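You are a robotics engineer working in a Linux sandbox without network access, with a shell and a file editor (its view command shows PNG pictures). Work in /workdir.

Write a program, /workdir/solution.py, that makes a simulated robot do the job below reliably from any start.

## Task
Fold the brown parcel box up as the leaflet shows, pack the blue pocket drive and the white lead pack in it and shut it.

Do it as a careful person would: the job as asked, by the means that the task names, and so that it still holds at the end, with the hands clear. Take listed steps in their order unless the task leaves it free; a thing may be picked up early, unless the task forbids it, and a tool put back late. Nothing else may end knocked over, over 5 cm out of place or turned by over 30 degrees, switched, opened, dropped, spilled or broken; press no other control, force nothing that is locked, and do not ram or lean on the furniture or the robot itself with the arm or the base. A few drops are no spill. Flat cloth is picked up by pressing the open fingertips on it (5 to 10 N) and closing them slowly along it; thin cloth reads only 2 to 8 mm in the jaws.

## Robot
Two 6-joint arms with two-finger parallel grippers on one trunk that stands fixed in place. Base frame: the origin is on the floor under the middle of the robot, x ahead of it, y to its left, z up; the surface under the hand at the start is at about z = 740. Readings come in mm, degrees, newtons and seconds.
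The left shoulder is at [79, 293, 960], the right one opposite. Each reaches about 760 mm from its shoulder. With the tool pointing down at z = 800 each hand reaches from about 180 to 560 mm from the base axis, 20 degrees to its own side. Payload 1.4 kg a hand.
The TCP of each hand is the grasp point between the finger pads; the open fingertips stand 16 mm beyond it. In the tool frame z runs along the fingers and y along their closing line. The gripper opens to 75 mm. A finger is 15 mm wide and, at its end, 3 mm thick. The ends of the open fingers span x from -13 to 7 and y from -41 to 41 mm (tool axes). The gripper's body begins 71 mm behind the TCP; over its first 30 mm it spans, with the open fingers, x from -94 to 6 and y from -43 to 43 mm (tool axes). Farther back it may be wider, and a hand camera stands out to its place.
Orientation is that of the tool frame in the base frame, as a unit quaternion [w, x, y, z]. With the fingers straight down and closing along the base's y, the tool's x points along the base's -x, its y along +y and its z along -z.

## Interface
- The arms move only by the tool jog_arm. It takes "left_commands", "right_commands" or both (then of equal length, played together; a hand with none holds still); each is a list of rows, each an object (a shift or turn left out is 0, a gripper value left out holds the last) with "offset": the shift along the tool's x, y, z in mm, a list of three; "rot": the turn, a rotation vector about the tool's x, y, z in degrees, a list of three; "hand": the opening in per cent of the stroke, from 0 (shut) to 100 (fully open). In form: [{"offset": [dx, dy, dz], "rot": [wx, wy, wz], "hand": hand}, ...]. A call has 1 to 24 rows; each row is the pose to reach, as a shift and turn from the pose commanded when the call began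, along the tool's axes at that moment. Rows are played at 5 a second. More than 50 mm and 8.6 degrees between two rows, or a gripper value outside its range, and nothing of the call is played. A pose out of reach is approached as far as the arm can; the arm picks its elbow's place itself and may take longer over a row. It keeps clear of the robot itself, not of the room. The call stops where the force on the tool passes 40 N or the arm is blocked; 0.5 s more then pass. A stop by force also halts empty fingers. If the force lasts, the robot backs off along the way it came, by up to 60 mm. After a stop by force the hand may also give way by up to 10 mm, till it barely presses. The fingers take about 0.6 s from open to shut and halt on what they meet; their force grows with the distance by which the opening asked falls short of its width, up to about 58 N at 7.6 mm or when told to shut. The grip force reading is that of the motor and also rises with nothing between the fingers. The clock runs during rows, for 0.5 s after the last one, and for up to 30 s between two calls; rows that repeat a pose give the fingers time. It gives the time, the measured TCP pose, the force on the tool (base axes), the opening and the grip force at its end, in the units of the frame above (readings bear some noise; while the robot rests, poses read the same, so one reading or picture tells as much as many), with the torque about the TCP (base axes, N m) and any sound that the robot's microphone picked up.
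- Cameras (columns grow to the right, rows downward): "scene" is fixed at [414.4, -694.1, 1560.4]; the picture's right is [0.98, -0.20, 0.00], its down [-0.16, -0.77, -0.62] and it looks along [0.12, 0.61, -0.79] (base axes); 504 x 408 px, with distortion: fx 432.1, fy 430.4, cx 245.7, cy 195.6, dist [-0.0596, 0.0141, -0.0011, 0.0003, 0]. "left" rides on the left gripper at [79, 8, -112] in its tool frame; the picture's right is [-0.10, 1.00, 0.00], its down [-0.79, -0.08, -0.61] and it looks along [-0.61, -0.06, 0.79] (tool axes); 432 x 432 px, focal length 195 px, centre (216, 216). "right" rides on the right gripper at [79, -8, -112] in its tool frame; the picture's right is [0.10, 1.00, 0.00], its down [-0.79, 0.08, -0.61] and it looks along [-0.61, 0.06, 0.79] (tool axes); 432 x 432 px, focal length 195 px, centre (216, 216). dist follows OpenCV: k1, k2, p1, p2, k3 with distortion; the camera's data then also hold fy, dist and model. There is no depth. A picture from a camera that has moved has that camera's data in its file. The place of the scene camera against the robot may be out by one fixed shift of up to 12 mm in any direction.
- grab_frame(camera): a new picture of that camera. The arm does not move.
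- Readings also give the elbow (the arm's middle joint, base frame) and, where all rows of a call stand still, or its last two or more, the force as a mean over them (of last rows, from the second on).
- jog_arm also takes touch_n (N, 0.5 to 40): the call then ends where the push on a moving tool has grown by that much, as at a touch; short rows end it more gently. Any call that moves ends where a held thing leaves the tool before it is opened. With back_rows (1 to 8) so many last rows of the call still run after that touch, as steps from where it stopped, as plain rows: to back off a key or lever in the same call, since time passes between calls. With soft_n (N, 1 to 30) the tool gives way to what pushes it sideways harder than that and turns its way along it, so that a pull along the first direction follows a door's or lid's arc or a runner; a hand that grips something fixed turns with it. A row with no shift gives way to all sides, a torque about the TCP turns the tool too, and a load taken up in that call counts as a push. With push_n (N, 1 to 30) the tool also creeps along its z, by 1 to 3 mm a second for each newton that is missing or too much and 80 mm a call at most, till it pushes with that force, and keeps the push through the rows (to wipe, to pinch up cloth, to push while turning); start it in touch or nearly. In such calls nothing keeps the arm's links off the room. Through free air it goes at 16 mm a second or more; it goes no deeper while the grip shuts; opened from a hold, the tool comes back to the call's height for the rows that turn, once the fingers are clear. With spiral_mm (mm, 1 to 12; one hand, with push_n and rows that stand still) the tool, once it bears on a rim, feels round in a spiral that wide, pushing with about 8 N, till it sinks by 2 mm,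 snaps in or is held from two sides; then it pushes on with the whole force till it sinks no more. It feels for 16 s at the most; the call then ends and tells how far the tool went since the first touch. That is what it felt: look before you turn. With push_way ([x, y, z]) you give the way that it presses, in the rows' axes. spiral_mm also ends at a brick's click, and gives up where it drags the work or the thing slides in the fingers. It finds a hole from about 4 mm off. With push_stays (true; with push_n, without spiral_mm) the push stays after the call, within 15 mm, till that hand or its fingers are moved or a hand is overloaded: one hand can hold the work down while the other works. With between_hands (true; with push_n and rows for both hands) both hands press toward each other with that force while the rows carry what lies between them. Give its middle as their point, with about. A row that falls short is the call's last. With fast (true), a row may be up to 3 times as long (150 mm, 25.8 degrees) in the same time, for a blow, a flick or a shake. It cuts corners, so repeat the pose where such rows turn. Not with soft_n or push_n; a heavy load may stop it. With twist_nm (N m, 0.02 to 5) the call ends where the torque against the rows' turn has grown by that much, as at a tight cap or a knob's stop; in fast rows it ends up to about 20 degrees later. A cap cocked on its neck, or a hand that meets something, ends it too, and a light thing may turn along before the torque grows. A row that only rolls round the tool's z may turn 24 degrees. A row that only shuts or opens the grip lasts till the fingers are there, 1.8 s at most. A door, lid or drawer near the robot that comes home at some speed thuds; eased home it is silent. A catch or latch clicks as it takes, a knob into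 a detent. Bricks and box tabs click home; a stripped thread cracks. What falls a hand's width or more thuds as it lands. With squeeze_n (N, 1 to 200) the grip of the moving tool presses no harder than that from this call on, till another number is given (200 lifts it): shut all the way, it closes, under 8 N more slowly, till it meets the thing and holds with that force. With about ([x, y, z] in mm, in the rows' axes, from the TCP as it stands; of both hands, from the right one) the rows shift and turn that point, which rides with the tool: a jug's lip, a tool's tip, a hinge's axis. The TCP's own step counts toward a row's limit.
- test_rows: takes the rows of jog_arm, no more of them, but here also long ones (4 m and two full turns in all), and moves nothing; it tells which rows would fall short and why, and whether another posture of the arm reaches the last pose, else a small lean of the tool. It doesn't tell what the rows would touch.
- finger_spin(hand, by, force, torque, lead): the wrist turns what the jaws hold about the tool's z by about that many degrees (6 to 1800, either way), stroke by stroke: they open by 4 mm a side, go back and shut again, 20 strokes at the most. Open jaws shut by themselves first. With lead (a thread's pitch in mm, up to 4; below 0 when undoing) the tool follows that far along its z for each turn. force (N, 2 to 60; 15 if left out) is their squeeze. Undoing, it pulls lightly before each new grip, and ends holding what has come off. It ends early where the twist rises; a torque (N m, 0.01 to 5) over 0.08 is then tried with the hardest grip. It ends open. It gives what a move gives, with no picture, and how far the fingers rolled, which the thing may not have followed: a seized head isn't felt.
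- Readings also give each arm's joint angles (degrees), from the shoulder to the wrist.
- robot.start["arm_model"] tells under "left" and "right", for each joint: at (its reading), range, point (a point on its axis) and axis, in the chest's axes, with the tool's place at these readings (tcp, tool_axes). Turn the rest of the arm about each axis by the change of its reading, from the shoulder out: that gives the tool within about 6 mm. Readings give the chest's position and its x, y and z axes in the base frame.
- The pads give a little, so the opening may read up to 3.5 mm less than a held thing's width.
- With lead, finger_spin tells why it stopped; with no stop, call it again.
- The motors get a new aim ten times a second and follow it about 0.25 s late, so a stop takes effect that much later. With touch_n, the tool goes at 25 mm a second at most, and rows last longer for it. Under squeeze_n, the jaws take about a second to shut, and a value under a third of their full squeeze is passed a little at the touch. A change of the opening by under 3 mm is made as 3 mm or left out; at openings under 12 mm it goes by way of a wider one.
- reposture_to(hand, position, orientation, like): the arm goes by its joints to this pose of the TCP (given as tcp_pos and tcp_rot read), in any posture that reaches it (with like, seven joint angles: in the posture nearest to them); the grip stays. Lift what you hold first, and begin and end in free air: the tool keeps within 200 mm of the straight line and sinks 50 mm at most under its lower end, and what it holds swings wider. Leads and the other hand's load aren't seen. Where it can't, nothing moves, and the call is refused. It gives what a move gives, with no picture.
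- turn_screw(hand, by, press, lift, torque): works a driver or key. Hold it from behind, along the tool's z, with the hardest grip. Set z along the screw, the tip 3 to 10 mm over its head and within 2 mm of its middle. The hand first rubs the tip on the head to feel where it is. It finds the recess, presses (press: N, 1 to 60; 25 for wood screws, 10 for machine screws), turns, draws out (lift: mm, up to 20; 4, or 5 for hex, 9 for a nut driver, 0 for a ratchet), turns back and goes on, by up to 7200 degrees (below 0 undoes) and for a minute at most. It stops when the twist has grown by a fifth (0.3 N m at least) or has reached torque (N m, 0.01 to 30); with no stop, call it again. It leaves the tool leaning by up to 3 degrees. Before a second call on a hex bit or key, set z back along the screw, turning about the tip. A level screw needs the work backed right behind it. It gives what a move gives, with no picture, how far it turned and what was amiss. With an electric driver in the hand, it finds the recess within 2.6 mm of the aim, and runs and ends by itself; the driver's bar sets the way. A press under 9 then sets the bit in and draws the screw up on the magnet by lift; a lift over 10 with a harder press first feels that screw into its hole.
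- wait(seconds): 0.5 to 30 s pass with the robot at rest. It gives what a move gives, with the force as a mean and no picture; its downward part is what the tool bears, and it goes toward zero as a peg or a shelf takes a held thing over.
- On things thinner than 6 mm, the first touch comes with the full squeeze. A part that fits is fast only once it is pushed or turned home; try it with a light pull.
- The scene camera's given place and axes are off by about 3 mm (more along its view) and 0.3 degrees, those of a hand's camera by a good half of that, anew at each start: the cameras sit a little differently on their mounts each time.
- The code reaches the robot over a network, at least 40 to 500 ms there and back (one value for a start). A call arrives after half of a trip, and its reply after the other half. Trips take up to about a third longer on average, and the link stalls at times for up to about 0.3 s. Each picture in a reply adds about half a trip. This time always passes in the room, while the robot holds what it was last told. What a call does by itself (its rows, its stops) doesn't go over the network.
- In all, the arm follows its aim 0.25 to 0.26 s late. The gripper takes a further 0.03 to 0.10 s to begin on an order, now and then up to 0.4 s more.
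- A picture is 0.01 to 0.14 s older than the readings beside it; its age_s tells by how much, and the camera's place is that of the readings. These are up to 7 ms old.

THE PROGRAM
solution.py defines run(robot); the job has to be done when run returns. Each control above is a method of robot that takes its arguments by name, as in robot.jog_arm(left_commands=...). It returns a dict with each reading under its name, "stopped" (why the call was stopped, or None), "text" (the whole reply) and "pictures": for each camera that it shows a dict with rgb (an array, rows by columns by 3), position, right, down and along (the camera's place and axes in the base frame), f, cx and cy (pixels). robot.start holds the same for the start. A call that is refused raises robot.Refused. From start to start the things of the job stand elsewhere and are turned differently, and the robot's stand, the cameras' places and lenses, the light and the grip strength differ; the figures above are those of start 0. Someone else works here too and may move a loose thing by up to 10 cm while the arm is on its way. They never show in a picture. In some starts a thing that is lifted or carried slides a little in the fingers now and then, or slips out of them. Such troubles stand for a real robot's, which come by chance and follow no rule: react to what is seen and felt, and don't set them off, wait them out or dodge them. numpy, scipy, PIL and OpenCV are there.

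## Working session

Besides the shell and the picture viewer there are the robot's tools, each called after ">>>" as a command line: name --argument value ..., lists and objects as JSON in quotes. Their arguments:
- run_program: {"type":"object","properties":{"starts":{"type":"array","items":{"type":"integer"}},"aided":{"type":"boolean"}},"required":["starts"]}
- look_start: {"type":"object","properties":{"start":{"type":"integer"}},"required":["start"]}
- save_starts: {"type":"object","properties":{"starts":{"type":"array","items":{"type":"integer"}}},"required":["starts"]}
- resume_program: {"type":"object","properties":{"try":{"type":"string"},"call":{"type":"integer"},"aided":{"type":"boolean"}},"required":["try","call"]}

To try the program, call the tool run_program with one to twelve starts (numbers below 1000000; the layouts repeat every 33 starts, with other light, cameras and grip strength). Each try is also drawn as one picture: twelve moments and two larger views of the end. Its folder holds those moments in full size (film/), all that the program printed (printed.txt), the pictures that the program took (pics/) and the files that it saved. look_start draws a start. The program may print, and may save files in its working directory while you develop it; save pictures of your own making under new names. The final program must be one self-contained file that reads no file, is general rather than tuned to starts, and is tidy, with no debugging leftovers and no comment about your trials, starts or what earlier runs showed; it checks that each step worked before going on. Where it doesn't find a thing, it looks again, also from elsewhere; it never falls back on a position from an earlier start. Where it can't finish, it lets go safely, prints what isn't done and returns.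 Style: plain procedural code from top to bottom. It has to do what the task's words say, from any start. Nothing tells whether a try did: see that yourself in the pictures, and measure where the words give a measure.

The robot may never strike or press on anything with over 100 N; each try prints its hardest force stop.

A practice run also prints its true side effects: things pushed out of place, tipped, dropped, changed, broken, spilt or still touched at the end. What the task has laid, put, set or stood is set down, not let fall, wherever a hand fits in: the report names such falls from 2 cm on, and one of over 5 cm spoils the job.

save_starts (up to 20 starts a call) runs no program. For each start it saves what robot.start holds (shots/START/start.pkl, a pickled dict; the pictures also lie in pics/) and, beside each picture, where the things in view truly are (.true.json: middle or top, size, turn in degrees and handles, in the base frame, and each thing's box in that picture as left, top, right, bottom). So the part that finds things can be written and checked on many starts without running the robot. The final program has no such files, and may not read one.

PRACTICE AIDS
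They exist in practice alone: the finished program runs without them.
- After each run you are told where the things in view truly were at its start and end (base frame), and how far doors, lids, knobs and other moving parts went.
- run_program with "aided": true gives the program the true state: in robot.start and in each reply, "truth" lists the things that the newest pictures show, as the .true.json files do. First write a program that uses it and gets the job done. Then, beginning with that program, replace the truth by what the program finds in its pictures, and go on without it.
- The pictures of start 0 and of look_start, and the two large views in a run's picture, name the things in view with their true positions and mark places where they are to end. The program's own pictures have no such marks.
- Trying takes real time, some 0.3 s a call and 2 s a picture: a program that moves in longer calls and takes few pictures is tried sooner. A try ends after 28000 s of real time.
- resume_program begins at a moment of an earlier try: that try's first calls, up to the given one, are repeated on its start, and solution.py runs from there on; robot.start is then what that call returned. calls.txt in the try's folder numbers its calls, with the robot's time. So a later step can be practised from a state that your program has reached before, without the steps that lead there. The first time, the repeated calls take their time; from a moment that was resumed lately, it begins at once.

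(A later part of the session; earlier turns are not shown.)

>>> run_program --starts '[46,47,50,54,34,49,60,61,62,63,64,65]' --aided true

```text
start 46: the program ran to its end; ended at 1330 s after 555 calls; force stops 0; side effects: none; picture: runs/076_start46/film.png
truly, at the start (base frame, mm): brown parcel box middle [508.0, -79.0, 741.0], turned 150.0 degrees; blue pocket drive middle [599.0, 201.0, 748.0], turned 130.0 degrees; brown parcel box inside top [507.0, -81.0, 743.0], turned 150.0 degrees; white lead pack middle [467.0, 229.0, 750.0], turned 126.0 degrees; brown parcel box right back ear middle [361.0, -116.0, 741.0], turned to 0.0 degrees (shut 90.0, open 0.0); brown parcel box right side middle [414.0, -25.0, 741.0], turned to 0.0 degrees (shut 90.0, open 0.0); brown parcel box right lid wing middle [318.0, -212.0, 741.0], turned to 0.0 degrees (shut 90.0, open 0.0); brown parcel box back wall middle [455.0, -171.0, 741.0], turned to -0.0 degrees (shut 90.0, open 0.0); brown parcel box lid middle [404.0, -259.0, 741.0], turned to 0.0 degrees (shut 90.0, open 0.0); brown parcel box right front ear middle [468.0, 68.0, 741.0], turned to -0.0 degrees (shut 90.0, open 0.0); brown parcel box lid flap middle [356.0, -342.0, 741.0], turned to 0.0 degrees (shut 90.0, open 0.0); brown parcel box left back ear middle [549.0, -225.0, 741.0], turned to 0.0 degrees (shut 90.0, open 0.0); brown parcel box front wall middle [561.0, 13.0, 741.0], turned to -0.0 degrees (shut 90.0, open 0.0); brown parcel box left lid wing middle [488.0, -311.0, 741.0], turned to 0.0 degrees (shut 90.0, open 0.0); brown parcel box left side middle [602.0, -134.0, 741.0], turned to 0.0 degrees (shut 90.0, open 0.0); brown parcel box wall top middle [575.0, 37.0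, 741.0], turned to -0.0 degrees (shut 90.0, open 0.0)
truly, at the end (base frame, mm): brown parcel box back wall middle [381.0, -143.0, 766.0], turned to 87.5 degrees (shut 90.0, open 0.0); brown parcel box wall top middle [379.0, 19.0, 791.0], turned to 82.4 degrees (shut 90.0, open 0.0); brown parcel box lid middle [380.0, -67.0, 795.0], turned to 88.8 degrees (shut 90.0, open 0.0); brown parcel box front wall middle [379.0, 22.0, 766.0], turned to 89.5 degrees (shut 90.0, open 0.0); brown parcel box right lid wing middle [300.0, -64.0, 777.0], turned to 89.7 degrees (shut 90.0, open 0.0); brown parcel box lid flap middle [379.0, 10.0, 780.0], turned to 90.1 degrees (shut 90.0, open 0.0); brown parcel box right side middle [295.0, -61.0, 766.0], turned to 88.9 degrees (shut 90.0, open 0.0); brown parcel box left side middle [464.0, -59.0, 766.0], turned to 88.9 degrees (shut 90.0, open 0.0)
truly, parts that move: brown parcel box right back ear turns from 90 (shut) to 0 (open) degrees: 0 at the start, -1.2 to 172 on the way, 92.1 at the end; brown parcel box right side turns from 90 (shut) to 0 (open) degrees: 0 at the start, 0 to 128.6 on the way, 88.9 at the end; brown parcel box right lid wing turns from 90 (shut) to 0 (open) degrees: 0 at the start, 0 to 124.3 on the way, 89.7 at the end; brown parcel box back wall turns from 90 (shut) to 0 (open) degrees: -0 at the start, -0.8 to 90.6 on the way, 87.5 at the end; brown parcel box lid turns from 90 (shut) to 0 (open) degrees: 0 at the start, -0.2 to 88.8 on the way, 88.8 at the end; brown parcel box right front ear turns from 90 (shut) to 0 (open) degrees: -0 at the start, -1.2 to 172 on the way, 89.6 at the end; brown parcel box lid flap turns from 90 (shut) to 0 (open) degrees: 0 at the start, 0 to 141.5 on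 the way, 90.1 at the end; brown parcel box left back ear turns from 90 (shut) to 0 (open) degrees: 0 at the start, -0.9 to 172 on the way, 92.3 at the end

start 47: the program ran to its end; ended at 1241 s after 539 calls; force stops 8, the hardest at 48 N; side effects: none; picture: runs/076_start47/film.png
truly, at the start (base frame, mm): brown parcel box middle [457.0, -95.0, 741.0], turned -170.0 degrees; blue pocket drive middle [451.0, 251.0, 748.0], turned 68.0 degrees; brown parcel box inside top [458.0, -97.0, 743.0], turned -170.0 degrees; white lead pack middle [299.0, 215.0, 750.0], turned -19.0 degrees; brown parcel box right lid wing middle [396.0, -320.0, 741.0], turned to 0.0 degrees (shut 90.0, open 0.0); brown parcel box right back ear middle [368.0, -218.0, 741.0], turned to 0.0 degrees (shut 90.0, open 0.0); brown parcel box lid flap middle [509.0, -395.0, 741.0], turned to 0.0 degrees (shut 90.0, open 0.0); brown parcel box lid middle [493.0, -300.0, 741.0], turned to 0.0 degrees (shut 90.0, open 0.0); brown parcel box back wall middle [475.0, -200.0, 741.0], turned to -0.0 degrees (shut 90.0, open 0.0); brown parcel box right side middle [350.0, -114.0, 741.0], turned to 0.0 degrees (shut 90.0, open 0.0); brown parcel box left lid wing middle [590.0, -286.0, 741.0], turned to 0.0 degrees (shut 90.0, open 0.0)
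truly, at the end (base frame, mm): brown parcel box middle [353.0, -82.0, 741.0], turned 171.0 degrees; blue pocket drive middle [317.0, -74.0, 751.0], turned -100.0 degrees; brown parcel box inside top [353.0, -83.0, 743.0], turned 171.0 degrees; white lead pack middle [390.0, -93.0, 753.0], turned -99.0 degrees; brown parcel box lid flap middle [343.0, -142.0, 937.0], turned to 54.0 degrees (shut 90.0, open 0.0); brown parcel box lid middle [338.0, -177.0, 854.0], turned to 52.0 degrees (shut 90.0, open 0.0); brown parcel box wall top middle [366.0, -4.0, 791.0], turned to 84.9 degrees (shut 90.0, open 0.0); brown parcel box left lid wing middle [419.0, -170.0, 853.0], turned to 90.7 degrees (shut 90.0, open 0.0); brown parcel box right lid wing middle [262.0, -145.0, 853.0], turned to 90.2 degrees (shut 90.0, open 0.0); brown parcel box front wall middle [366.0, -1.0, 766.0], turned to 89.4 degrees (shut 90.0, open 0.0); brown parcel box inner wall middle [365.0, -8.0, 767.0], turned to 94.2 degrees (shut 90.0, open 0.0); brown parcel box back wall middle [338.0, -178.0, 761.0], turned to 50.4 degrees (shut 90.0, open 0.0); brown parcel box left back ear middle [397.0, -168.0, 766.0], turned to 88.5 degrees (shut 90.0, open 0.0); brown parcel box right back ear middle [285.0, -150.0, 766.0], turned to 89.3 degrees (shut 90.0, open 0.0); brown parcel box left side middle [437.0, -95.0, 766.0], turned to 89.0 degrees (shut 90.0, open 0.0); brown parcel box right side middle [270.0, -68.0, 766.0], turned to 89.5 degrees (shut 90.0, open 0.0)
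truly, parts that move: brown parcel box right lid wing turns from 90 (shut) to 0 (open) degrees: 0 at the start, 0 to 133.8 on the way, 90.2 at the end; brown parcel box right back ear turns from 90 (shut) to 0 (open) degrees: 0 at the start, -1.5 to 172 on the way, 89.3 at the end; brown parcel box lid flap turns from 90 (shut) to 0 (open) degrees: 0 at the start, 0 to 107.9 on the way, 54 at the end; brown parcel box lid turns from 90 (shut) to 0 (open) degrees: 0 at the start, -0.5 to 88.9 on the way, 52 at the end; brown parcel box back wall turns from 90 (shut) to 0 (open) degrees: -0 at the start, -0.6 to 91.4 on the way, 50.4 at the end; brown parcel box right side turns from 90 (shut) to 0 (open) degrees: 0 at the start, 0 to 135.4 on the way, 89.5 at the end; brown parcel box left lid wing turns from 90 (shut) to 0 (open) degrees: 0 at the start, 0 to 133.9 on the way, 90.7 at the end; brown parcel box inner wall turns from 90 (shut) to 0 (open) degrees: 0 at the start, 0 to 110.3 on the way, 94.2 at the end

start 50: the program ran to its end; ended at 1226 s after 565 calls; force stops 6, the hardest at 56 N; side effects: none; picture: runs/076_start50/film.png
truly, at the start (base frame, mm): brown parcel box middle [504.0, -127.0, 741.0], turned -156.0 degrees; blue pocket drive middle [554.0, 176.0, 748.0], turned 101.0 degrees; brown parcel box inside top [505.0, -129.0, 743.0], turned -156.0 degrees; white lead pack middle [464.0, 203.0, 750.0], turned -100.0 degrees; brown parcel box right front ear middle [361.0, -73.0, 741.0], turned to -0.0 degrees (shut 90.0, open 0.0); brown parcel box right side middle [405.0, -172.0, 741.0], turned to 0.0 degrees (shut 90.0, open 0.0); brown parcel box front wall middle [461.0, -30.0, 741.0], turned to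 -0.0 degrees (shut 90.0, open 0.0); brown parcel box right back ear middle [448.0, -268.0, 741.0], turned to 0.0 degrees (shut 90.0, open 0.0); brown parcel box wall top middle [449.0, -5.0, 741.0], turned to -0.0 degrees (shut 90.0, open 0.0); brown parcel box inner wall middle [438.0, 20.0, 741.0], turned to 0.0 degrees (shut 90.0, open 0.0); brown parcel box back wall middle [547.0, -224.0, 741.0], turned to -0.0 degrees (shut 90.0, open 0.0); brown parcel box right lid wing middle [500.0, -360.0, 741.0], turned to 0.0 degrees (shut 90.0, open 0.0); brown parcel box left front ear middle [559.0, 15.0, 741.0], turned to -0.0 degrees (shut 90.0, open 0.0); brown parcel box left side middle [603.0, -83.0, 741.0], turned to 0.0 degrees (shut 90.0, open 0.0); brown parcel box lid middle [588.0, -317.0, 741.0], turned to 0.0 degrees (shut 90.0, open 0.0); brown parcel box left back ear middle [646.0, -180.0, 741.0], turned to 0.0 degrees (shut 90.0, open 0.0)
truly, at the end (base frame, mm): brown parcel box middle [377.0, -61.0, 741.0], turned -179.0 degrees; blue pocket drive middle [344.0, -59.0, 751.0], turned 90.0 degrees; brown parcel box inside top [377.0, -62.0, 743.0], turned -179.0 degrees; white lead pack middle [414.0, -68.0, 753.0], turned 91.0 degrees; brown parcel box lid flap middle [378.0, -121.0, 938.0], turned to 51.4 degrees (shut 90.0, open 0.0); brown parcel box lid middle [378.0, -156.0, 855.0], turned to 51.1 degrees (shut 90.0, open 0.0); brown parcel box wall top middle [376.0, 18.0, 791.0], turned to 87.2 degrees (shut 90.0, open 0.0); brown parcel box right lid wing middle [298.0, -138.0, 854.0], turned to 89.9 degrees (shut 90.0, open 0.0); brown parcel box front wall middle [376.0, 21.0, 766.0], turned to 89.4 degrees (shut 90.0, open 0.0);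 brown parcel box left lid wing middle [457.0, -136.0, 854.0], turned to 90.7 degrees (shut 90.0, open 0.0); brown parcel box inner wall middle [376.0, 14.0, 767.0], turned to 91.9 degrees (shut 90.0, open 0.0); brown parcel box back wall middle [378.0, -157.0, 761.0], turned to 51.6 degrees (shut 90.0, open 0.0); brown parcel box left side middle [461.0, -59.0, 766.0], turned to 89.1 degrees (shut 90.0, open 0.0); brown parcel box right side middle [293.0, -62.0, 766.0], turned to 89.1 degrees (shut 90.0, open 0.0); brown parcel box right back ear middle [321.0, -140.0, 766.0], turned to 88.9 degrees (shut 90.0, open 0.0); brown parcel box left back ear middle [435.0, -139.0, 766.0], turned to 89.0 degrees (shut 90.0, open 0.0)
truly, parts that move: brown parcel box right front ear turns from 90 (shut) to 0 (open) degrees: -0 at the start, -1.2 to 172 on the way, 89.6 at the end; brown parcel box right side turns from 90 (shut) to 0 (open) degrees: 0 at the start, 0 to 134.8 on the way, 89.1 at the end; brown parcel box front wall turns from 90 (shut) to 0 (open) degrees: -0 at the start, -0 to 93.8 on the way, 89.4 at the end; brown parcel box right back ear turns from 90 (shut) to 0 (open) degrees: 0 at the start, -1.3 to 172 on the way, 88.9 at the end; brown parcel box wall top turns from 90 (shut) to 0 (open) degrees: -0 at the start, -0.1 to 92.7 on the way, 87.2 at the end; brown parcel box inner wall turns from 90 (shut) to 0 (open) degrees: 0 at the start, 0 to 110.2 on the way, 91.9 at the end; brown parcel box back wall turns from 90 (shut) to 0 (open) degrees: -0 at the start, -0.3 to 90.9 on the way, 51.6 at the end; brown parcel box right lid wing turns from 90 (shut) to 0 (open) degrees: 0 at the start, 0 to 131.4 on the way, 89.9 at the end

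start 54: the program ran to its end; ended at 230 s after 110 calls; force stops 4, the hardest at 40 N; side effects: bench ring binder is still touched; picture: runs/076_start54/film.png
truly, at the start (base frame, mm): brown parcel box middle [362.0, -195.0, 741.0], turned -169.0 degrees; blue pocket drive middle [573.0, 36.0, 748.0], turned -12.0 degrees; brown parcel box inside top [363.0, -197.0, 743.0], turned -169.0 degrees; white lead pack middle [435.0, 114.0, 750.0], turned 129.0 degrees; brown parcel box back wall middle [383.0, -300.0, 741.0], turned to -0.0 degrees (shut 90.0, open 0.0); brown parcel box right back ear middle [276.0, -320.0, 741.0], turned to 0.0 degrees (shut 90.0, open 0.0); brown parcel box right side middle [256.0, -216.0, 741.0], turned to 0.0 degrees (shut 90.0, open 0.0); brown parcel box lid middle [402.0, -399.0, 741.0], turned to 0.0 degrees (shut 90.0, open 0.0); brown parcel box right lid wing middle [306.0, -421.0, 741.0], turned to 0.0 degrees (shut 90.0, open 0.0); brown parcel box left back ear middle [489.0, -278.0, 741.0], turned to 0.0 degrees (shut 90.0, open 0.0); brown parcel box left side middle [469.0, -174.0, 741.0], turned to 0.0 degrees (shut 90.0, open 0.0); brown parcel box front wall middle [342.0, -91.0, 741.0], turned to -0.0 degrees (shut 90.0, open 0.0); brown parcel box right front ear middle [235.0, -111.0, 741.0], turned to -0.0 degrees (shut 90.0, open 0.0); brown parcel box left lid wing middle [499.0, -383.0, 741.0], turned to 0.0 degrees (shut 90.0, open 0.0); brown parcel box wall top middle [336.0, -64.0, 741.0], turned to -0.0 degrees (shut 90.0, open 0.0); brown parcel box left front ear middle [448.0, -69.0, 741.0], turned to -0.0 degrees (shut 90.0, open 0.0)
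truly, at the end (base frame, mm): brown parcel box middle [362.0, -195.0, 741.0], turned -169.0 degrees; blue pocket drive middle [573.0, 36.0, 748.0], turned -12.0 degrees; brown parcel box inside top [363.0, -197.0, 743.0], turned -169.0 degrees; white lead pack middle [485.0, 179.0, 750.0], turned 135.0 degrees; brown parcel box left front ear middle [448.0, -69.0, 741.0], turned to -0.0 degrees (shut 90.0, open 0.0); brown parcel box right lid wing middle [306.0, -421.0, 741.0], turned to 0.0 degrees (shut 90.0, open 0.0); brown parcel box inner wall middle [331.0, -37.0, 741.0], turned to 0.0 degrees (shut 90.0, open 0.0); brown parcel box lid middle [402.0, -399.0, 741.0], turned to 0.0 degrees (shut 90.0, open 0.0); brown parcel box wall top middle [336.0, -64.0, 741.0], turned to -0.0 degrees (shut 90.0, open 0.0); brown parcel box right back ear middle [276.0, -320.0, 741.0], turned to 0.0 degrees (shut 90.0, open 0.0); ring binder middle [741.0, 135.0, 899.0], turned -73.0 degrees; brown parcel box left side middle [469.0, -174.0, 741.0], turned to 0.0 degrees (shut 90.0, open 0.0); brown parcel box lid flap middle [421.0, -493.0, 741.0], turned to 0.0 degrees (shut 90.0, open 0.0); brown parcel box front wall middle [342.0, -91.0, 741.0], turned to -0.0 degrees (shut 90.0, open 0.0); brown parcel box back wall middle [383.0, -300.0, 741.0], turned to -0.0 degrees (shut 90.0, open 0.0); brown parcel box left lid wing middle [499.0, -383.0, 741.0], turned to 0.0 degrees (shut 90.0, open 0.0)
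truly, parts that move: brown parcel box back wall turns from 90 (shut) to 0 (open) degrees: -0 at the start, -0 to -0 on the way, -0 at the end; brown parcel box right back ear turns from 90 (shut) to 0 (open) degrees: 0 at the start, 0 to 0 on the way, 0 at the end; brown parcel box right side turns from 90 (shut) to 0 (open) degrees: 0 at the start, 0 to 0 on the way, 0 at the end; brown parcel box lid turns from 90 (shut) to 0 (open) degrees: 0 at the start, 0 to 0 on the way, 0 at the end; brown parcel box right lid wing turns from 90 (shut) to 0 (open) degrees: 0 at the start, 0 to 0 on the way, 0 at the end; brown parcel box left back ear turns from 90 (shut) to 0 (open) degrees: 0 at the start, 0 to 0 on the way, 0 at the end; brown parcel box left side turns from 90 (shut) to 0 (open) degrees: 0 at the start, 0 to 0 on the way, 0 at the end; brown parcel box front wall turns from 90 (shut) to 0 (open) degrees: -0 at the start, -0 to -0 on the way, -0 at the end

start 34: the program ran to its end; ended at 1537 s after 691 calls; force stops 0; side effects: none; picture: runs/076_start34/film.png
truly, at the start (base frame, mm): brown parcel box middle [473.0, -213.0, 741.0], turned 170.0 degrees; blue pocket drive middle [705.0, 28.0, 748.0], turned -50.0 degrees; brown parcel box inside top [473.0, -214.0, 743.0], turned 170.0 degrees; white lead pack middle [517.0, 82.0, 750.0], turned 52.0 degrees; brown parcel box right side middle [366.0, -194.0, 741.0], turned to 0.0 degrees (shut 90.0, open 0.0); brown parcel box right back ear middle [348.0, -298.0, 741.0], turned to 0.0 degrees (shut 90.0, open 0.0); brown parcel box right front ear middle [385.0, -88.0, 741.0], turned to -0.0 degrees (shut 90.0, open 0.0); brown parcel box back wall middle [455.0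, -317.0, 741.0], turned to -0.0 degrees (shut 90.0, open 0.0); brown parcel box right lid wing middle [340.0, -403.0, 741.0], turned to 0.0 degrees (shut 90.0, open 0.0); brown parcel box front wall middle [491.0, -108.0, 741.0], turned to -0.0 degrees (shut 90.0, open 0.0); brown parcel box lid middle [438.0, -417.0, 741.0], turned to 0.0 degrees (shut 90.0, open 0.0); brown parcel box wall top middle [496.0, -81.0, 741.0], turned to -0.0 degrees (shut 90.0, open 0.0); brown parcel box inner wall middle [501.0, -54.0, 741.0], turned to 0.0 degrees (shut 90.0, open 0.0); brown parcel box left side middle [580.0, -231.0, 741.0], turned to 0.0 degrees (shut 90.0, open 0.0); brown parcel box left back ear middle [562.0, -335.0, 741.0], turned to 0.0 degrees (shut 90.0, open 0.0); brown parcel box left front ear middle [599.0, -125.0, 741.0], turned to -0.0 degrees (shut 90.0, open 0.0)
truly, at the end (base frame, mm): brown parcel box middle [439.0, -16.0, 741.0], turned 179.0 degrees; blue pocket drive middle [405.0, -13.0, 751.0], turned -91.0 degrees; brown parcel box inside top [439.0, -18.0, 743.0], turned 179.0 degrees; white lead pack middle [476.0, -16.0, 753.0], turned -92.0 degrees; brown parcel box lid flap middle [438.0, -78.0, 940.0], turned to 43.0 degrees (shut 90.0, open 0.0); brown parcel box lid middle [437.0, -111.0, 855.0], turned to 51.3 degrees (shut 90.0, open 0.0); brown parcel box wall top middle [441.0, 62.0, 791.0], turned to 88.9 degrees (shut 90.0, open 0.0); brown parcel box right lid wing middle [358.0, -91.0, 854.0], turned to 90.6 degrees (shut 90.0, open 0.0); brown parcel box left lid wing middle [517.0, -94.0, 853.0], turned to 89.6 degrees (shut 90.0, open 0.0); brown parcel box front wall middle [441.0, 66.0, 766.0], turned to 89.4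 degrees (shut 90.0, open 0.0); brown parcel box inner wall middle [441.0, 59.0, 766.0], turned to 90.2 degrees (shut 90.0, open 0.0); brown parcel box back wall middle [437.0, -113.0, 761.0], turned to 51.3 degrees (shut 90.0, open 0.0); brown parcel box right back ear middle [381.0, -93.0, 766.0], turned to 89.2 degrees (shut 90.0, open 0.0); brown parcel box right side middle [355.0, -14.0, 766.0], turned to 89.9 degrees (shut 90.0, open 0.0); brown parcel box left back ear middle [494.0, -96.0, 766.0], turned to 88.4 degrees (shut 90.0, open 0.0); brown parcel box left side middle [524.0, -18.0, 766.0], turned to 89.2 degrees (shut 90.0, open 0.0)
truly, parts that move: brown parcel box right side turns from 90 (shut) to 0 (open) degrees: 0 at the start, 0 to 135.6 on the way, 89.9 at the end; brown parcel box right back ear turns from 90 (shut) to 0 (open) degrees: 0 at the start, -2 to 172 on the way, 89.2 at the end; brown parcel box right front ear turns from 90 (shut) to 0 (open) degrees: -0 at the start, -2 to 172 on the way, 89.6 at the end; brown parcel box back wall turns from 90 (shut) to 0 (open) degrees: -0 at the start, -0.3 to 90.5 on the way, 51.3 at the end; brown parcel box right lid wing turns from 90 (shut) to 0 (open) degrees: 0 at the start, 0 to 142 on the way, 90.6 at the end; brown parcel box front wall turns from 90 (shut) to 0 (open) degrees: -0 at the start, -0 to 92.8 on the way, 89.4 at the end; brown parcel box lid turns from 90 (shut) to 0 (open) degrees: 0 at the start, -0.3 to 85.6 on the way, 51.3 at the end; brown parcel box wall top turns from 90 (shut) to 0 (open) degrees: -0 at the start, -0.3 to 93.7 on the way, 88.9 at the end

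start 49: the program ran to its end; ended at 990 s after 432 calls; force stops 0; side effects: none; picture: runs/076_start49/film.png
truly, at the start (base frame, mm): brown parcel box middle [525.0, -115.0, 741.0], turned 171.0 degrees; blue pocket drive middle [685.0, 164.0, 748.0], turned -99.0 degrees; brown parcel box inside top [524.0, -116.0, 743.0], turned 171.0 degrees; white lead pack middle [571.0, 231.0, 750.0], turned 82.0 degrees; brown parcel box right back ear middle [401.0, -202.0, 741.0], turned to 0.0 degrees (shut 90.0, open 0.0); brown parcel box right side middle [417.0, -98.0, 741.0], turned to 0.0 degrees (shut 90.0, open 0.0); brown parcel box right lid wing middle [394.0, -307.0, 741.0], turned to 0.0 degrees (shut 90.0, open 0.0); brown parcel box back wall middle [508.0, -220.0, 741.0], turned to -0.0 degrees (shut 90.0, open 0.0); brown parcel box right front ear middle [434.0, 9.0, 741.0], turned to -0.0 degrees (shut 90.0, open 0.0); brown parcel box lid middle [492.0, -319.0, 741.0], turned to 0.0 degrees (shut 90.0, open 0.0); brown parcel box front wall middle [541.0, -10.0, 741.0], turned to -0.0 degrees (shut 90.0, open 0.0); brown parcel box wall top middle [546.0, 18.0, 741.0], turned to -0.0 degrees (shut 90.0, open 0.0); brown parcel box left back ear middle [615.0, -236.0, 741.0], turned to 0.0 degrees (shut 90.0, open 0.0); brown parcel box lid flap middle [477.0, -415.0, 741.0], turned to 0.0 degrees (shut 90.0, open 0.0); brown parcel box left side middle [632.0, -132.0, 741.0], turned to 0.0 degrees (shut 90.0, open 0.0); brown parcel box left lid wing middle [589.0, -338.0, 741.0], turned to 0.0 degrees (shut 90.0, open 0.0)
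truly, at the end (base frame, mm): brown parcel box middle [468.0, -3.0, 741.0], turned -175.0 degrees; blue pocket drive middle [685.0, 164.0, 748.0], turned -99.0 degrees; brown parcel box inside top [468.0, -4.0, 743.0], turned -175.0 degrees; white lead pack middle [545.0, 285.0, 750.0], turned 90.0 degrees; brown parcel box inner wall middle [455.0, 159.0, 742.0], turned to -0.3 degrees (shut 90.0, open 0.0); brown parcel box wall top middle [457.0, 131.0, 742.0], turned to -0.3 degrees (shut 90.0, open 0.0); brown parcel box right back ear middle [412.0, -86.0, 771.0], turned to 90.4 degrees (shut 90.0, open 0.0); brown parcel box back wall middle [477.0, -108.0, 742.0], turned to 0.1 degrees (shut 90.0, open 0.0); brown parcel box left back ear middle [534.0, -74.0, 769.0], turned to 92.5 degrees (shut 90.0, open 0.0); brown parcel box front wall middle [459.0, 103.0, 742.0], turned to 0.4 degrees (shut 90.0, open 0.0); brown parcel box lid middle [485.0, -209.0, 742.0], turned to -0.2 degrees (shut 90.0, open 0.0); brown parcel box left front ear middle [520.0, 79.0, 770.0], turned to 92.3 degrees (shut 90.0, open 0.0); brown parcel box right front ear middle [401.0, 66.0, 772.0], turned to 97.6 degrees (shut 90.0, open 0.0); brown parcel box left lid wing middle [584.0, -204.0, 742.0], turned to 0.4 degrees (shut 90.0, open 0.0); brown parcel box right lid wing middle [388.0, -221.0, 742.0], turned to 0.6 degrees (shut 90.0, open 0.0); brown parcel box left side middle [555.0, 5.0, 766.0], turned to 82.7 degrees (shut 90.0, open 0.0)
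truly, parts that move: brown parcel box right back ear turns from 90 (shut) to 0 (open) degrees: 0 at the start, -0.7 to 172 on the way, 90.4 at the end; brown parcel box right side turns from 90 (shut) to 0 (open) degrees: 0 at the start, 0 to 134.6 on the way, 77.1 at the end; brown parcel box right lid wing turns from 90 (shut) to 0 (open) degrees: 0 at the start, 0 to 0.8 on the way, 0.6 at the end; brown parcel box back wall turns from 90 (shut) to 0 (open) degrees: -0 at the start, -0.6 to 0.3 on the way, 0.1 at the end; brown parcel box right front ear turns from 90 (shut) to 0 (open) degrees: -0 at the start, -0.7 to 172 on the way, 97.6 at the end; brown parcel box lid turns from 90 (shut) to 0 (open) degrees: 0 at the start, -0.2 to 0.1 on the way, -0.2 at the end; brown parcel box front wall turns from 90 (shut) to 0 (open) degrees: -0 at the start, -0 to 0.7 on the way, 0.4 at the end; brown parcel box wall top turns from 90 (shut) to 0 (open) degrees: -0 at the start, -0.3 to 0.1 on the way, -0.3 at the end

start 60: the program ran to its end; ended at 1421 s after 649 calls; force stops 7, the hardest at 46 N; side effects: none; picture: runs/076_start60/film.png
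truly, at the start (base frame, mm): brown parcel box middle [493.0, -227.0, 741.0], turned 173.0 degrees; blue pocket drive middle [614.0, 74.0, 748.0], turned -64.0 degrees; brown parcel box inside top [493.0, -229.0, 743.0], turned 173.0 degrees; white lead pack middle [349.0, 182.0, 750.0], turned 155.0 degrees; brown parcel box right side middle [385.0, -214.0, 741.0], turned to 0.0 degrees (shut 90.0, open 0.0); brown parcel box right back ear middle [372.0, -319.0, 741.0], turned to 0.0 degrees (shut 90.0, open 0.0); brown parcel box right front ear middle [398.0, -107.0, 741.0], turned to -0.0 degrees (shut 90.0, open 0.0); brown parcel box back wall middle [480.0, -333.0, 741.0], turned to -0.0 degrees (shut 90.0, open 0.0); brown parcel box front wall middle [506.0, -122.0, 741.0], turned to -0.0 degrees (shut 90.0, open 0.0); brown parcel box right lid wing middle [369.0, -424.0, 741.0], turned to 0.0 degrees (shut 90.0, open 0.0); brown parcel box wall top middle [509.0, -94.0, 741.0], turned to -0.0 degrees (shut 90.0, open 0.0); brown parcel box inner wall middle [513.0, -67.0, 741.0], turned to 0.0 degrees (shut 90.0, open 0.0); brown parcel box lid middle [467.0, -433.0, 741.0], turned to 0.0 degrees (shut 90.0, open 0.0); brown parcel box left side middle [601.0, -241.0, 741.0], turned to 0.0 degrees (shut 90.0, open 0.0); brown parcel box left back ear middle [587.0, -346.0, 741.0], turned to 0.0 degrees (shut 90.0, open 0.0); brown parcel box left front ear middle [614.0, -134.0, 741.0], turned to -0.0 degrees (shut 90.0, open 0.0)
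truly, at the end (base frame, mm): brown parcel box middle [365.0, -112.0, 741.0], turned 170.0 degrees; blue pocket drive middle [331.0, -106.0, 751.0], turned -100.0 degrees; brown parcel box inside top [364.0, -114.0, 743.0], turned 170.0 degrees; white lead pack middle [399.0, -124.0, 753.0], turned 79.0 degrees; brown parcel box lid flap middle [353.0, -174.0, 937.0], turned to 52.7 degrees (shut 90.0, open 0.0); brown parcel box lid middle [347.0, -208.0, 854.0], turned to 51.9 degrees (shut 90.0, open 0.0); brown parcel box wall top middle [379.0, -35.0, 791.0], turned to 85.8 degrees (shut 90.0, open 0.0); brown parcel box left lid wing middle [429.0, -203.0, 853.0], turned to 90.6 degrees (shut 90.0, open 0.0); brown parcel box right lid wing middle [273.0, -175.0, 853.0], turned to 90.4 degrees (shut 90.0, open 0.0); brown parcel box front wall middle [379.0, -32.0, 766.0], turned to 89.4 degrees (shut 90.0, open 0.0); brown parcel box inner wall middle [378.0, -39.0, 767.0], turned to 93.3 degrees (shut 90.0, open 0.0); brown parcel box back wall middle [347.0, -208.0, 760.0], turned to 50.3 degrees (shut 90.0, open 0.0); brown parcel box left back ear middle [407.0, -200.0, 766.0], turned to 88.5 degrees (shut 90.0, open 0.0); brown parcel box left side middle [448.0, -127.0, 766.0], turned to 89.0 degrees (shut 90.0, open 0.0); brown parcel box right back ear middle [295.0, -180.0, 766.0], turned to 89.1 degrees (shut 90.0, open 0.0); brown parcel box right side middle [282.0, -97.0, 766.0], turned to 89.5 degrees (shut 90.0, open 0.0)
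truly, parts that move: brown parcel box right side turns from 90 (shut) to 0 (open) degrees: 0 at the start, 0 to 134.9 on the way, 89.5 at the end; brown parcel box right back ear turns from 90 (shut) to 0 (open) degrees: 0 at the start, -1.3 to 172 on the way, 89.1 at the end; brown parcel box right front ear turns from 90 (shut) to 0 (open) degrees: -0 at the start, -1.3 to 168.1 on the way, 89.6 at the end; brown parcel box back wall turns from 90 (shut) to 0 (open) degrees: -0 at the start, -0.3 to 91.4 on the way, 50.3 at the end; brown parcel box front wall turns from 90 (shut) to 0 (open) degrees: -0 at the start, -0 to 93 on the way, 89.4 at the end; brown parcel box right lid wing turns from 90 (shut) to 0 (open) degrees: 0 at the start, 0 to 137.9 on the way, 90.4 at the end; brown parcel box wall top turns from 90 (shut) to 0 (open) degrees: -0 at the start, -0.1 to 92.3 on the way, 85.8 at the end; brown parcel box inner wall turns from 90 (shut) to 0 (open) degrees: 0 at the start, -0.1 to 111 on the way, 93.3 at the end

start 61: the program ran to its end; ended at 979 s after 463 calls; force stops 0; side effects: none; picture: runs/076_start61/film.png
truly, at the start (base frame, mm): brown parcel box middle [466.0, -33.0, 741.0], turned -157.0 degrees; blue pocket drive middle [509.0, 269.0, 748.0], turned -119.0 degrees; brown parcel box inside top [466.0, -35.0, 743.0], turned -157.0 degrees; white lead pack middle [373.0, 348.0, 750.0], turned 14.0 degrees; brown parcel box right lid wing middle [456.0, -265.0, 741.0], turned to 0.0 degrees (shut 90.0, open 0.0); brown parcel box inner wall middle [403.0, 116.0, 741.0], turned to 0.0 degrees (shut 90.0, open 0.0); brown parcel box wall top middle [414.0, 91.0, 741.0], turned to -0.0 degrees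 (shut 90.0, open 0.0); brown parcel box right back ear middle [406.0, -173.0, 741.0], turned to 0.0 degrees (shut 90.0, open 0.0); brown parcel box front wall middle [425.0, 65.0, 741.0], turned to -0.0 degrees (shut 90.0, open 0.0); brown parcel box right front ear middle [324.0, 24.0, 741.0], turned to -0.0 degrees (shut 90.0, open 0.0); brown parcel box left front ear middle [524.0, 108.0, 741.0], turned to -0.0 degrees (shut 90.0, open 0.0); brown parcel box lid flap middle [582.0, -314.0, 741.0], turned to 0.0 degrees (shut 90.0, open 0.0); brown parcel box lid middle [545.0, -225.0, 741.0], turned to 0.0 degrees (shut 90.0, open 0.0); brown parcel box right side middle [365.0, -75.0, 741.0], turned to 0.0 degrees (shut 90.0, open 0.0); brown parcel box back wall middle [506.0, -131.0, 741.0], turned to -0.0 degrees (shut 90.0, open 0.0); brown parcel box left side middle [566.0, 8.0, 741.0], turned to 0.0 degrees (shut 90.0, open 0.0)
truly, at the end (base frame, mm): brown parcel box back wall middle [404.0, -164.0, 766.0], turned to 87.4 degrees (shut 90.0, open 0.0); brown parcel box lid middle [401.0, -88.0, 791.0], turned to 92.5 degrees (shut 90.0, open 0.0); brown parcel box right side middle [316.0, -85.0, 766.0], turned to 89.6 degrees (shut 90.0, open 0.0); brown parcel box wall top middle [397.0, -3.0, 790.0], turned to 91.0 degrees (shut 90.0, open 0.0); brown parcel box front wall middle [397.0, 1.0, 766.0], turned to 89.4 degrees (shut 90.0, open 0.0); brown parcel box inner wall middle [397.0, -6.0, 766.0], turned to 88.2 degrees (shut 90.0, open 0.0); brown parcel box lid flap middle [397.0, -11.0, 771.0], turned to 87.1 degrees (shut 90.0, open 0.0); brown parcel box left side middle [485.0, -78.0, 766.0], turned to 89.4 degrees (shut 90.0, open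 0.0)
truly, parts that move: brown parcel box right lid wing turns from 90 (shut) to 0 (open) degrees: 0 at the start, 0 to 133.3 on the way, 89.4 at the end; brown parcel box inner wall turns from 90 (shut) to 0 (open) degrees: 0 at the start, -0.1 to 110.9 on the way, 88.2 at the end; brown parcel box wall top turns from 90 (shut) to 0 (open) degrees: -0 at the start, -0.1 to 92.9 on the way, 91 at the end; brown parcel box right back ear turns from 90 (shut) to 0 (open) degrees: 0 at the start, -0.8 to 172 on the way, 89.4 at the end; brown parcel box front wall turns from 90 (shut) to 0 (open) degrees: -0 at the start, -0 to 93.4 on the way, 89.4 at the end; brown parcel box right front ear turns from 90 (shut) to 0 (open) degrees: -0 at the start, -0.8 to 172 on the way, 89.6 at the end; brown parcel box left front ear turns from 90 (shut) to 0 (open) degrees: -0 at the start, -0.4 to 172 on the way, 89.6 at the end; brown parcel box lid flap turns from 90 (shut) to 0 (open) degrees: 0 at the start, 0 to 96.1 on the way, 87.1 at the end

start 62: the program ran to its end; ended at 1412 s after 621 calls; force stops 7, the hardest at 51 N; side effects: none; picture: runs/076_start62/film.png
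truly, at the start (base frame, mm): brown parcel box middle [457.0, -164.0, 741.0], turned -152.0 degrees; blue pocket drive middle [488.0, 108.0, 748.0], turned -31.0 degrees; brown parcel box inside top [458.0, -165.0, 743.0], turned -152.0 degrees; white lead pack middle [349.0, 128.0, 750.0], turned 22.0 degrees; brown parcel box right front ear middle [311.0, -120.0, 741.0], turned to -0.0 degrees (shut 90.0, open 0.0); brown parcel box right side middle [361.0, -215.0, 741.0], turned to 0.0 degrees (shut 90.0, open 0.0); brown parcel box front wall middle [407.0, -70.0, 741.0], turned to -0.0 degrees (shut 90.0, open 0.0); brown parcel box wall top middle [394.0, -45.0, 741.0], turned to -0.0 degrees (shut 90.0, open 0.0); brown parcel box inner wall middle [381.0, -21.0, 741.0], turned to 0.0 degrees (shut 90.0, open 0.0); brown parcel box right back ear middle [411.0, -308.0, 741.0], turned to 0.0 degrees (shut 90.0, open 0.0); brown parcel box left front ear middle [503.0, -18.0, 741.0], turned to -0.0 degrees (shut 90.0, open 0.0); brown parcel box back wall middle [507.0, -257.0, 741.0], turned to -0.0 degrees (shut 90.0, open 0.0); brown parcel box left side middle [553.0, -113.0, 741.0], turned to 0.0 degrees (shut 90.0, open 0.0); brown parcel box left back ear middle [603.0, -206.0, 741.0], turned to 0.0 degrees (shut 90.0, open 0.0); brown parcel box right lid wing middle [469.0, -396.0, 741.0], turned to 0.0 degrees (shut 90.0, open 0.0); brown parcel box lid middle [555.0, -347.0, 741.0], turned to 0.0 degrees (shut 90.0, open 0.0)
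truly, at the end (base frame, mm): brown parcel box middle [371.0, -130.0, 741.0], turned 169.0 degrees; blue pocket drive middle [338.0, -122.0, 751.0], turned -101.0 degrees; brown parcel box inside top [370.0, -131.0, 743.0], turned 169.0 degrees; white lead pack middle [406.0, -140.0, 753.0], turned -101.0 degrees; brown parcel box lid flap middle [359.0, -189.0, 937.0], turned to 51.6 degrees (shut 90.0, open 0.0); brown parcel box lid middle [352.0, -224.0, 854.0], turned to 52.4 degrees (shut 90.0, open 0.0); brown parcel box wall top middle [386.0, -53.0, 791.0], turned to 84.3 degrees (shut 90.0, open 0.0); brown parcel box left lid wing middle [434.0, -220.0, 853.0], turned to 89.9 degrees (shut 90.0, open 0.0); brown parcel box right lid wing middle [278.0, -189.0, 853.0], turned to 89.3 degrees (shut 90.0, open 0.0); brown parcel box front wall middle [387.0, -49.0, 766.0], turned to 89.4 degrees (shut 90.0, open 0.0); brown parcel box back wall middle [352.0, -225.0, 761.0], turned to 50.5 degrees (shut 90.0, open 0.0); brown parcel box left back ear middle [411.0, -218.0, 766.0], turned to 88.7 degrees (shut 90.0, open 0.0); brown parcel box right back ear middle [300.0, -196.0, 766.0], turned to 88.7 degrees (shut 90.0, open 0.0); brown parcel box left side middle [454.0, -146.0, 766.0], turned to 89.0 degrees (shut 90.0, open 0.0); brown parcel box right side middle [288.0, -113.0, 766.0], turned to 89.1 degrees (shut 90.0, open 0.0); leaflet middle [781.0, -109.0, 873.0], turned -70.0 degrees
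truly, parts that move: brown parcel box right front ear turns from 90 (shut) to 0 (open) degrees: -0 at the start, -1.2 to 172 on the way, 89.6 at the end; brown parcel box right side turns from 90 (shut) to 0 (open) degrees: 0 at the start, 0 to 134.2 on the way, 89.1 at the end; brown parcel box front wall turns from 90 (shut) to 0 (open) degrees: -0 at the start, -0 to 92.6 on the way, 89.4 at the end; brown parcel box wall top turns from 90 (shut) to 0 (open) degrees: -0 at the start, -0.3 to 93.1 on the way, 84.3 at the end; brown parcel box inner wall turns from 90 (shut) to 0 (open) degrees: 0 at the start, -0.3 to 110.8 on the way, 94.8 at the end; brown parcel box right back ear turns from 90 (shut) to 0 (open) degrees: 0 at the start, -1.2 to 171.6 on the way, 88.7 at the end; brown parcel box left front ear turns from 90 (shut) to 0 (open) degrees: -0 at the start, -2.4 to 172 on the way, 89.6 at the end; brown parcel box back wall turns from 90 (shut) to 0 (open) degrees: -0 at the start, -0.2 to 91.5 on the way, 50.5 at the end

start 63: the program ran to its end; ended at 1254 s after 563 calls; force stops 2, the hardest at 55 N; side effects: bench ring binder tipped; bench ring binder was pushed out of place; picture: runs/076_start63/film.png
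truly, at the start (base frame, mm): brown parcel box middle [364.0, -170.0, 741.0], turned 172.0 degrees; blue pocket drive middle [512.0, 75.0, 748.0], turned -79.0 degrees; brown parcel box inside top [364.0, -172.0, 743.0], turned 172.0 degrees; white lead pack middle [417.0, 129.0, 750.0], turned 95.0 degrees; brown parcel box back wall middle [350.0, -275.0, 741.0], turned to -0.0 degrees (shut 90.0, open 0.0); brown parcel box right back ear middle [242.0, -260.0, 741.0], turned to 0.0 degrees (shut 90.0, open 0.0); brown parcel box right side middle [257.0, -155.0, 741.0], turned to 0.0 degrees (shut 90.0, open 0.0); brown parcel box left back ear middle [457.0, -290.0, 741.0], turned to 0.0 degrees (shut 90.0, open 0.0); brown parcel box left side middle [472.0, -185.0, 741.0], turned to 0.0 degrees (shut 90.0, open 0.0); brown parcel box lid middle [336.0, -375.0, 741.0], turned to 0.0 degrees (shut 90.0, open 0.0); brown parcel box front wall middle [379.0, -65.0, 741.0], turned to -0.0 degrees (shut 90.0, open 0.0); brown parcel box right lid wing middle [238.0, -365.0, 741.0], turned to 0.0 degrees (shut 90.0, open 0.0); brown parcel box right front ear middle [272.0, -48.0, 741.0], turned to -0.0 degrees (shut 90.0, open 0.0); brown parcel box wall top middle [383.0, -37.0, 741.0], turned to -0.0 degrees (shut 90.0, open 0.0); brown parcel box left lid wing middle [433.0, -392.0, 741.0], turned to 0.0 degrees (shut 90.0, open 0.0); brown parcel box left front ear middle [487.0, -78.0, 741.0], turned to -0.0 degrees (shut 90.0, open 0.0)
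truly, at the end (base frame, mm): brown parcel box middle [375.0, -21.0, 741.0], turned -175.0 degrees; blue pocket drive middle [340.0, -24.0, 751.0], turned -85.0 degrees; brown parcel box inside top [375.0, -23.0, 743.0], turned -175.0 degrees; white lead pack middle [411.0, -20.0, 753.0], turned 95.0 degrees; brown parcel box lid flap middle [380.0, -83.0, 940.0], turned to 44.6 degrees (shut 90.0, open 0.0); brown parcel box lid middle [383.0, -116.0, 855.0], turned to 51.2 degrees (shut 90.0, open 0.0); brown parcel box wall top middle [368.0, 57.0, 791.0], turned to 88.8 degrees (shut 90.0, open 0.0); brown parcel box right lid wing middle [302.0, -104.0, 854.0], turned to 90.4 degrees (shut 90.0, open 0.0); brown parcel box left lid wing middle [460.0, -91.0, 854.0], turned to 90.5 degrees (shut 90.0, open 0.0); brown parcel box front wall middle [368.0, 60.0, 766.0], turned to 89.4 degrees (shut 90.0, open 0.0); leaflet middle [592.0, -402.0, 873.0], turned -106.0 degrees; brown parcel box back wall middle [383.0, -118.0, 761.0], turned to 51.3 degrees (shut 90.0, open 0.0); brown parcel box left side middle [459.0, -14.0, 766.0], turned to 89.2 degrees (shut 90.0, open 0.0); brown parcel box right side middle [291.0, -28.0, 766.0], turned to 90.2 degrees (shut 90.0, open 0.0); brown parcel box right back ear middle [325.0, -104.0, 766.0], turned to 89.3 degrees (shut 90.0, open 0.0); brown parcel box left back ear middle [438.0, -95.0, 766.0], turned to 88.4 degrees (shut 90.0, open 0.0)
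truly, parts that move: brown parcel box back wall turns from 90 (shut) to 0 (open) degrees: -0 at the start, -0.3 to 90.7 on the way, 51.3 at the end; brown parcel box right back ear turns from 90 (shut) to 0 (open) degrees: 0 at the start, -3.1 to 171.9 on the way, 89.3 at the end; brown parcel box right side turns from 90 (shut) to 0 (open) degrees: 0 at the start, 0 to 135.4 on the way, 90.2 at the end; brown parcel box left back ear turns from 90 (shut) to 0 (open) degrees: 0 at the start, -2.2 to 172 on the way, 88.4 at the end; brown parcel box left side turns from 90 (shut) to 0 (open) degrees: 0 at the start, 0 to 135.8 on the way, 89.2 at the end; brown parcel box lid turns from 90 (shut) to 0 (open) degrees: 0 at the start, -0.3 to 85.5 on the way, 51.2 at the end; brown parcel box front wall turns from 90 (shut) to 0 (open) degrees: -0 at the start, -0 to 93.9 on the way, 89.4 at the end; brown parcel box right lid wing turns from 90 (shut) to 0 (open) degrees: 0 at the start, 0 to 134.9 on the way, 90.4 at the end

start 64: the program ran to its end; ended at 733 s after 355 calls; force stops 0; side effects: none; picture: runs/076_start64/film.png
truly, at the start (base frame, mm): brown parcel box middle [442.0, -123.0, 741.0], turned -147.0 degrees; blue pocket drive middle [456.0, 182.0, 748.0], turned 124.0 degrees; brown parcel box inside top [443.0, -124.0, 743.0], turned -147.0 degrees; white lead pack middle [342.0, 141.0, 750.0], turned -100.0 degrees; brown parcel box right lid wing middle [476.0, -353.0, 741.0], turned to 0.0 degrees (shut 90.0, open 0.0); brown parcel box right back ear middle [410.0, -271.0, 741.0], turned to 0.0 degrees (shut 90.0, open 0.0); brown parcel box lid flap middle [609.0, -376.0, 741.0], turned to 0.0 degrees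 (shut 90.0, open 0.0); brown parcel box lid middle [556.0, -296.0, 741.0], turned to 0.0 degrees (shut 90.0, open 0.0); brown parcel box right side middle [351.0, -183.0, 741.0], turned to 0.0 degrees (shut 90.0, open 0.0); brown parcel box back wall middle [500.0, -211.0, 741.0], turned to -0.0 degrees (shut 90.0, open 0.0)
truly, at the end (base frame, mm): brown parcel box middle [384.0, -133.0, 741.0], turned 179.0 degrees; blue pocket drive middle [456.0, 182.0, 748.0], turned 124.0 degrees; brown parcel box inside top [384.0, -135.0, 743.0], turned 179.0 degrees; white lead pack middle [342.0, 141.0, 750.0], turned -100.0 degrees; brown parcel box inner wall middle [387.0, 28.0, 742.0], turned to -0.3 degrees (shut 90.0, open 0.0); brown parcel box wall top middle [386.0, 1.0, 742.0], turned to -0.3 degrees (shut 90.0, open 0.0); brown parcel box back wall middle [382.0, -240.0, 742.0], turned to 0.1 degrees (shut 90.0, open 0.0); brown parcel box right back ear middle [322.0, -209.0, 770.0], turned to 93.4 degrees (shut 90.0, open 0.0); brown parcel box left back ear middle [442.0, -211.0, 769.0], turned to 92.5 degrees (shut 90.0, open 0.0); brown parcel box front wall middle [386.0, -27.0, 742.0], turned to 0.4 degrees (shut 90.0, open 0.0); brown parcel box lid middle [380.0, -341.0, 742.0], turned to -0.2 degrees (shut 90.0, open 0.0); brown parcel box right front ear middle [326.0, -55.0, 770.0], turned to 90.8 degrees (shut 90.0, open 0.0); brown parcel box left front ear middle [443.0, -57.0, 770.0], turned to 91.8 degrees (shut 90.0, open 0.0); brown parcel box right lid wing middle [282.0, -342.0, 742.0], turned to 0.2 degrees (shut 90.0, open 0.0); brown parcel box left lid wing middle [479.0, -345.0, 742.0], turned to 0.3 degrees (shut 90.0, open 0.0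); brown parcel box right side middle [296.0, -132.0, 766.0], turned to 81.6 degrees (shut 90.0, open 0.0)
truly, parts that move: brown parcel box right lid wing turns from 90 (shut) to 0 (open) degrees: 0 at the start, 0 to 0.2 on the way, 0.2 at the end; brown parcel box right back ear turns from 90 (shut) to 0 (open) degrees: 0 at the start, -1.3 to 170.8 on the way, 93.4 at the end; brown parcel box lid flap turns from 90 (shut) to 0 (open) degrees: 0 at the start, 0 to 0 on the way, 0 at the end; brown parcel box lid turns from 90 (shut) to 0 (open) degrees: 0 at the start, -0.2 to 0.1 on the way, -0.2 at the end; brown parcel box right side turns from 90 (shut) to 0 (open) degrees: 0 at the start, 0 to 130.4 on the way, 81.6 at the end; brown parcel box back wall turns from 90 (shut) to 0 (open) degrees: -0 at the start, -0.1 to 0.5 on the way, 0.1 at the end; brown parcel box inner wall turns from 90 (shut) to 0 (open) degrees: 0 at the start, -0.3 to 0 on the way, -0.3 at the end; brown parcel box left front ear turns from 90 (shut) to 0 (open) degrees: -0 at the start, -1.2 to 172 on the way, 91.8 at the end

start 65: the program ran to its end; ended at 1456 s after 545 calls; force stops 4, the hardest at 46 N; side effects: none; picture: runs/076_start65/film.png
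truly, at the start (base frame, mm): brown parcel box middle [420.0, -70.0, 741.0], turned 153.0 degrees; blue pocket drive middle [506.0, 234.0, 748.0], turned 83.0 degrees; brown parcel box inside top [419.0, -72.0, 743.0], turned 153.0 degrees; white lead pack middle [402.0, 276.0, 750.0], turned -105.0 degrees; brown parcel box right side middle [323.0, -20.0, 741.0], turned to -0.0 degrees (shut 90.0, open 0.0); brown parcel box right back ear middle [275.0, -114.0, 741.0], turned to 0.0 degrees (shut 90.0, open 0.0); brown parcel box back wall middle [371.0, -165.0, 741.0], turned to -0.0 degrees (shut 90.0, open 0.0); brown parcel box right lid wing middle [235.0, -212.0, 741.0], turned to 0.0 degrees (shut 90.0, open 0.0); brown parcel box right front ear middle [373.0, 75.0, 741.0], turned to -0.0 degrees (shut 90.0, open 0.0); brown parcel box lid middle [324.0, -254.0, 741.0], turned to -0.0 degrees (shut 90.0, open 0.0); brown parcel box front wall middle [469.0, 24.0, 741.0], turned to -0.0 degrees (shut 90.0, open 0.0); brown parcel box left side middle [516.0, -120.0, 741.0], turned to -0.0 degrees (shut 90.0, open 0.0); brown parcel box left back ear middle [467.0, -214.0, 741.0], turned to 0.0 degrees (shut 90.0, open 0.0); brown parcel box wall top middle [482.0, 49.0, 741.0], turned to -0.0 degrees (shut 90.0, open 0.0); brown parcel box inner wall middle [494.0, 73.0, 741.0], turned to -0.0 degrees (shut 90.0, open 0.0); brown parcel box left lid wing middle [410.0, -302.0, 741.0], turned to 0.0 degrees (shut 90.0, open 0.0)
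truly, at the end (base frame, mm): brown parcel box middle [394.0, -81.0, 741.0], turned 175.0 degrees; blue pocket drive middle [358.0, -78.0, 751.0], turned -95.0 degrees; brown parcel box inside top [393.0, -83.0, 743.0], turned 175.0 degrees; white lead pack middle [428.0, -87.0, 753.0], turned 85.0 degrees; brown parcel box lid flap middle [389.0, -135.0, 939.0], turned to 41.7 degrees (shut 90.0, open 0.0); brown parcel box lid middle [386.0, -172.0, 854.0], turned to 53.1 degrees (shut 90.0, open 0.0); brown parcel box wall top middle [400.0, -3.0, 791.0], turned to 87.0 degrees (shut 90.0, open 0.0); brown parcel box front wall middle [401.0, 0.0, 766.0], turned to 89.4 degrees (shut 90.0, open 0.0); brown parcel box right lid wing middle [308.0, -146.0, 852.0], turned to 89.4 degrees (shut 90.0, open 0.0); brown parcel box left lid wing middle [466.0, -160.0, 852.0], turned to 90.6 degrees (shut 90.0, open 0.0); brown parcel box back wall middle [385.0, -178.0, 761.0], turned to 52.4 degrees (shut 90.0, open 0.0); brown parcel box right side middle [309.0, -74.0, 766.0], turned to 89.1 degrees (shut 90.0, open 0.0); brown parcel box left side middle [478.0, -88.0, 766.0], turned to 89.1 degrees (shut 90.0, open 0.0); brown parcel box right back ear middle [330.0, -155.0, 766.0], turned to 88.3 degrees (shut 90.0, open 0.0); brown parcel box left back ear middle [443.0, -164.0, 766.0], turned to 89.0 degrees (shut 90.0, open 0.0); leaflet middle [795.0, 46.0, 873.0], turned -92.0 degrees
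truly, parts that move: brown parcel box right side turns from 90 (shut) to 0 (open) degrees: -0 at the start, -0 to 128.7 on the way, 89.1 at the end; brown parcel box right back ear turns from 90 (shut) to 0 (open) degrees: 0 at the start, -1.2 to 172 on the way, 88.3 at the end; brown parcel box back wall turns from 90 (shut) to 0 (open) degrees: -0 at the start, -0.8 to 91.5 on the way, 52.4 at the end; brown parcel box right lid wing turns from 90 (shut) to 0 (open) degrees: 0 at the start, 0 to 139.9 on the way, 89.4 at the end; brown parcel box right front ear turns from 90 (shut) to 0 (open) degrees: -0 at the start, -1.1 to 172 on the way, 89.6 at the end; brown parcel box lid turns from 90 (shut) to 0 (open) degrees: -0 at the start, -0.2 to 87.6 on the way, 53.1 at the end; brown parcel box front wall turns from 90 (shut) to 0 (open) degrees: -0 at the start, -0 to 93.6 on the way, 89.4 at the end; brown parcel box left side turns from 90 (shut) to 0 (open) degrees: -0 at the start, -0 to 134.9 on the way, 89.1 at the end
```

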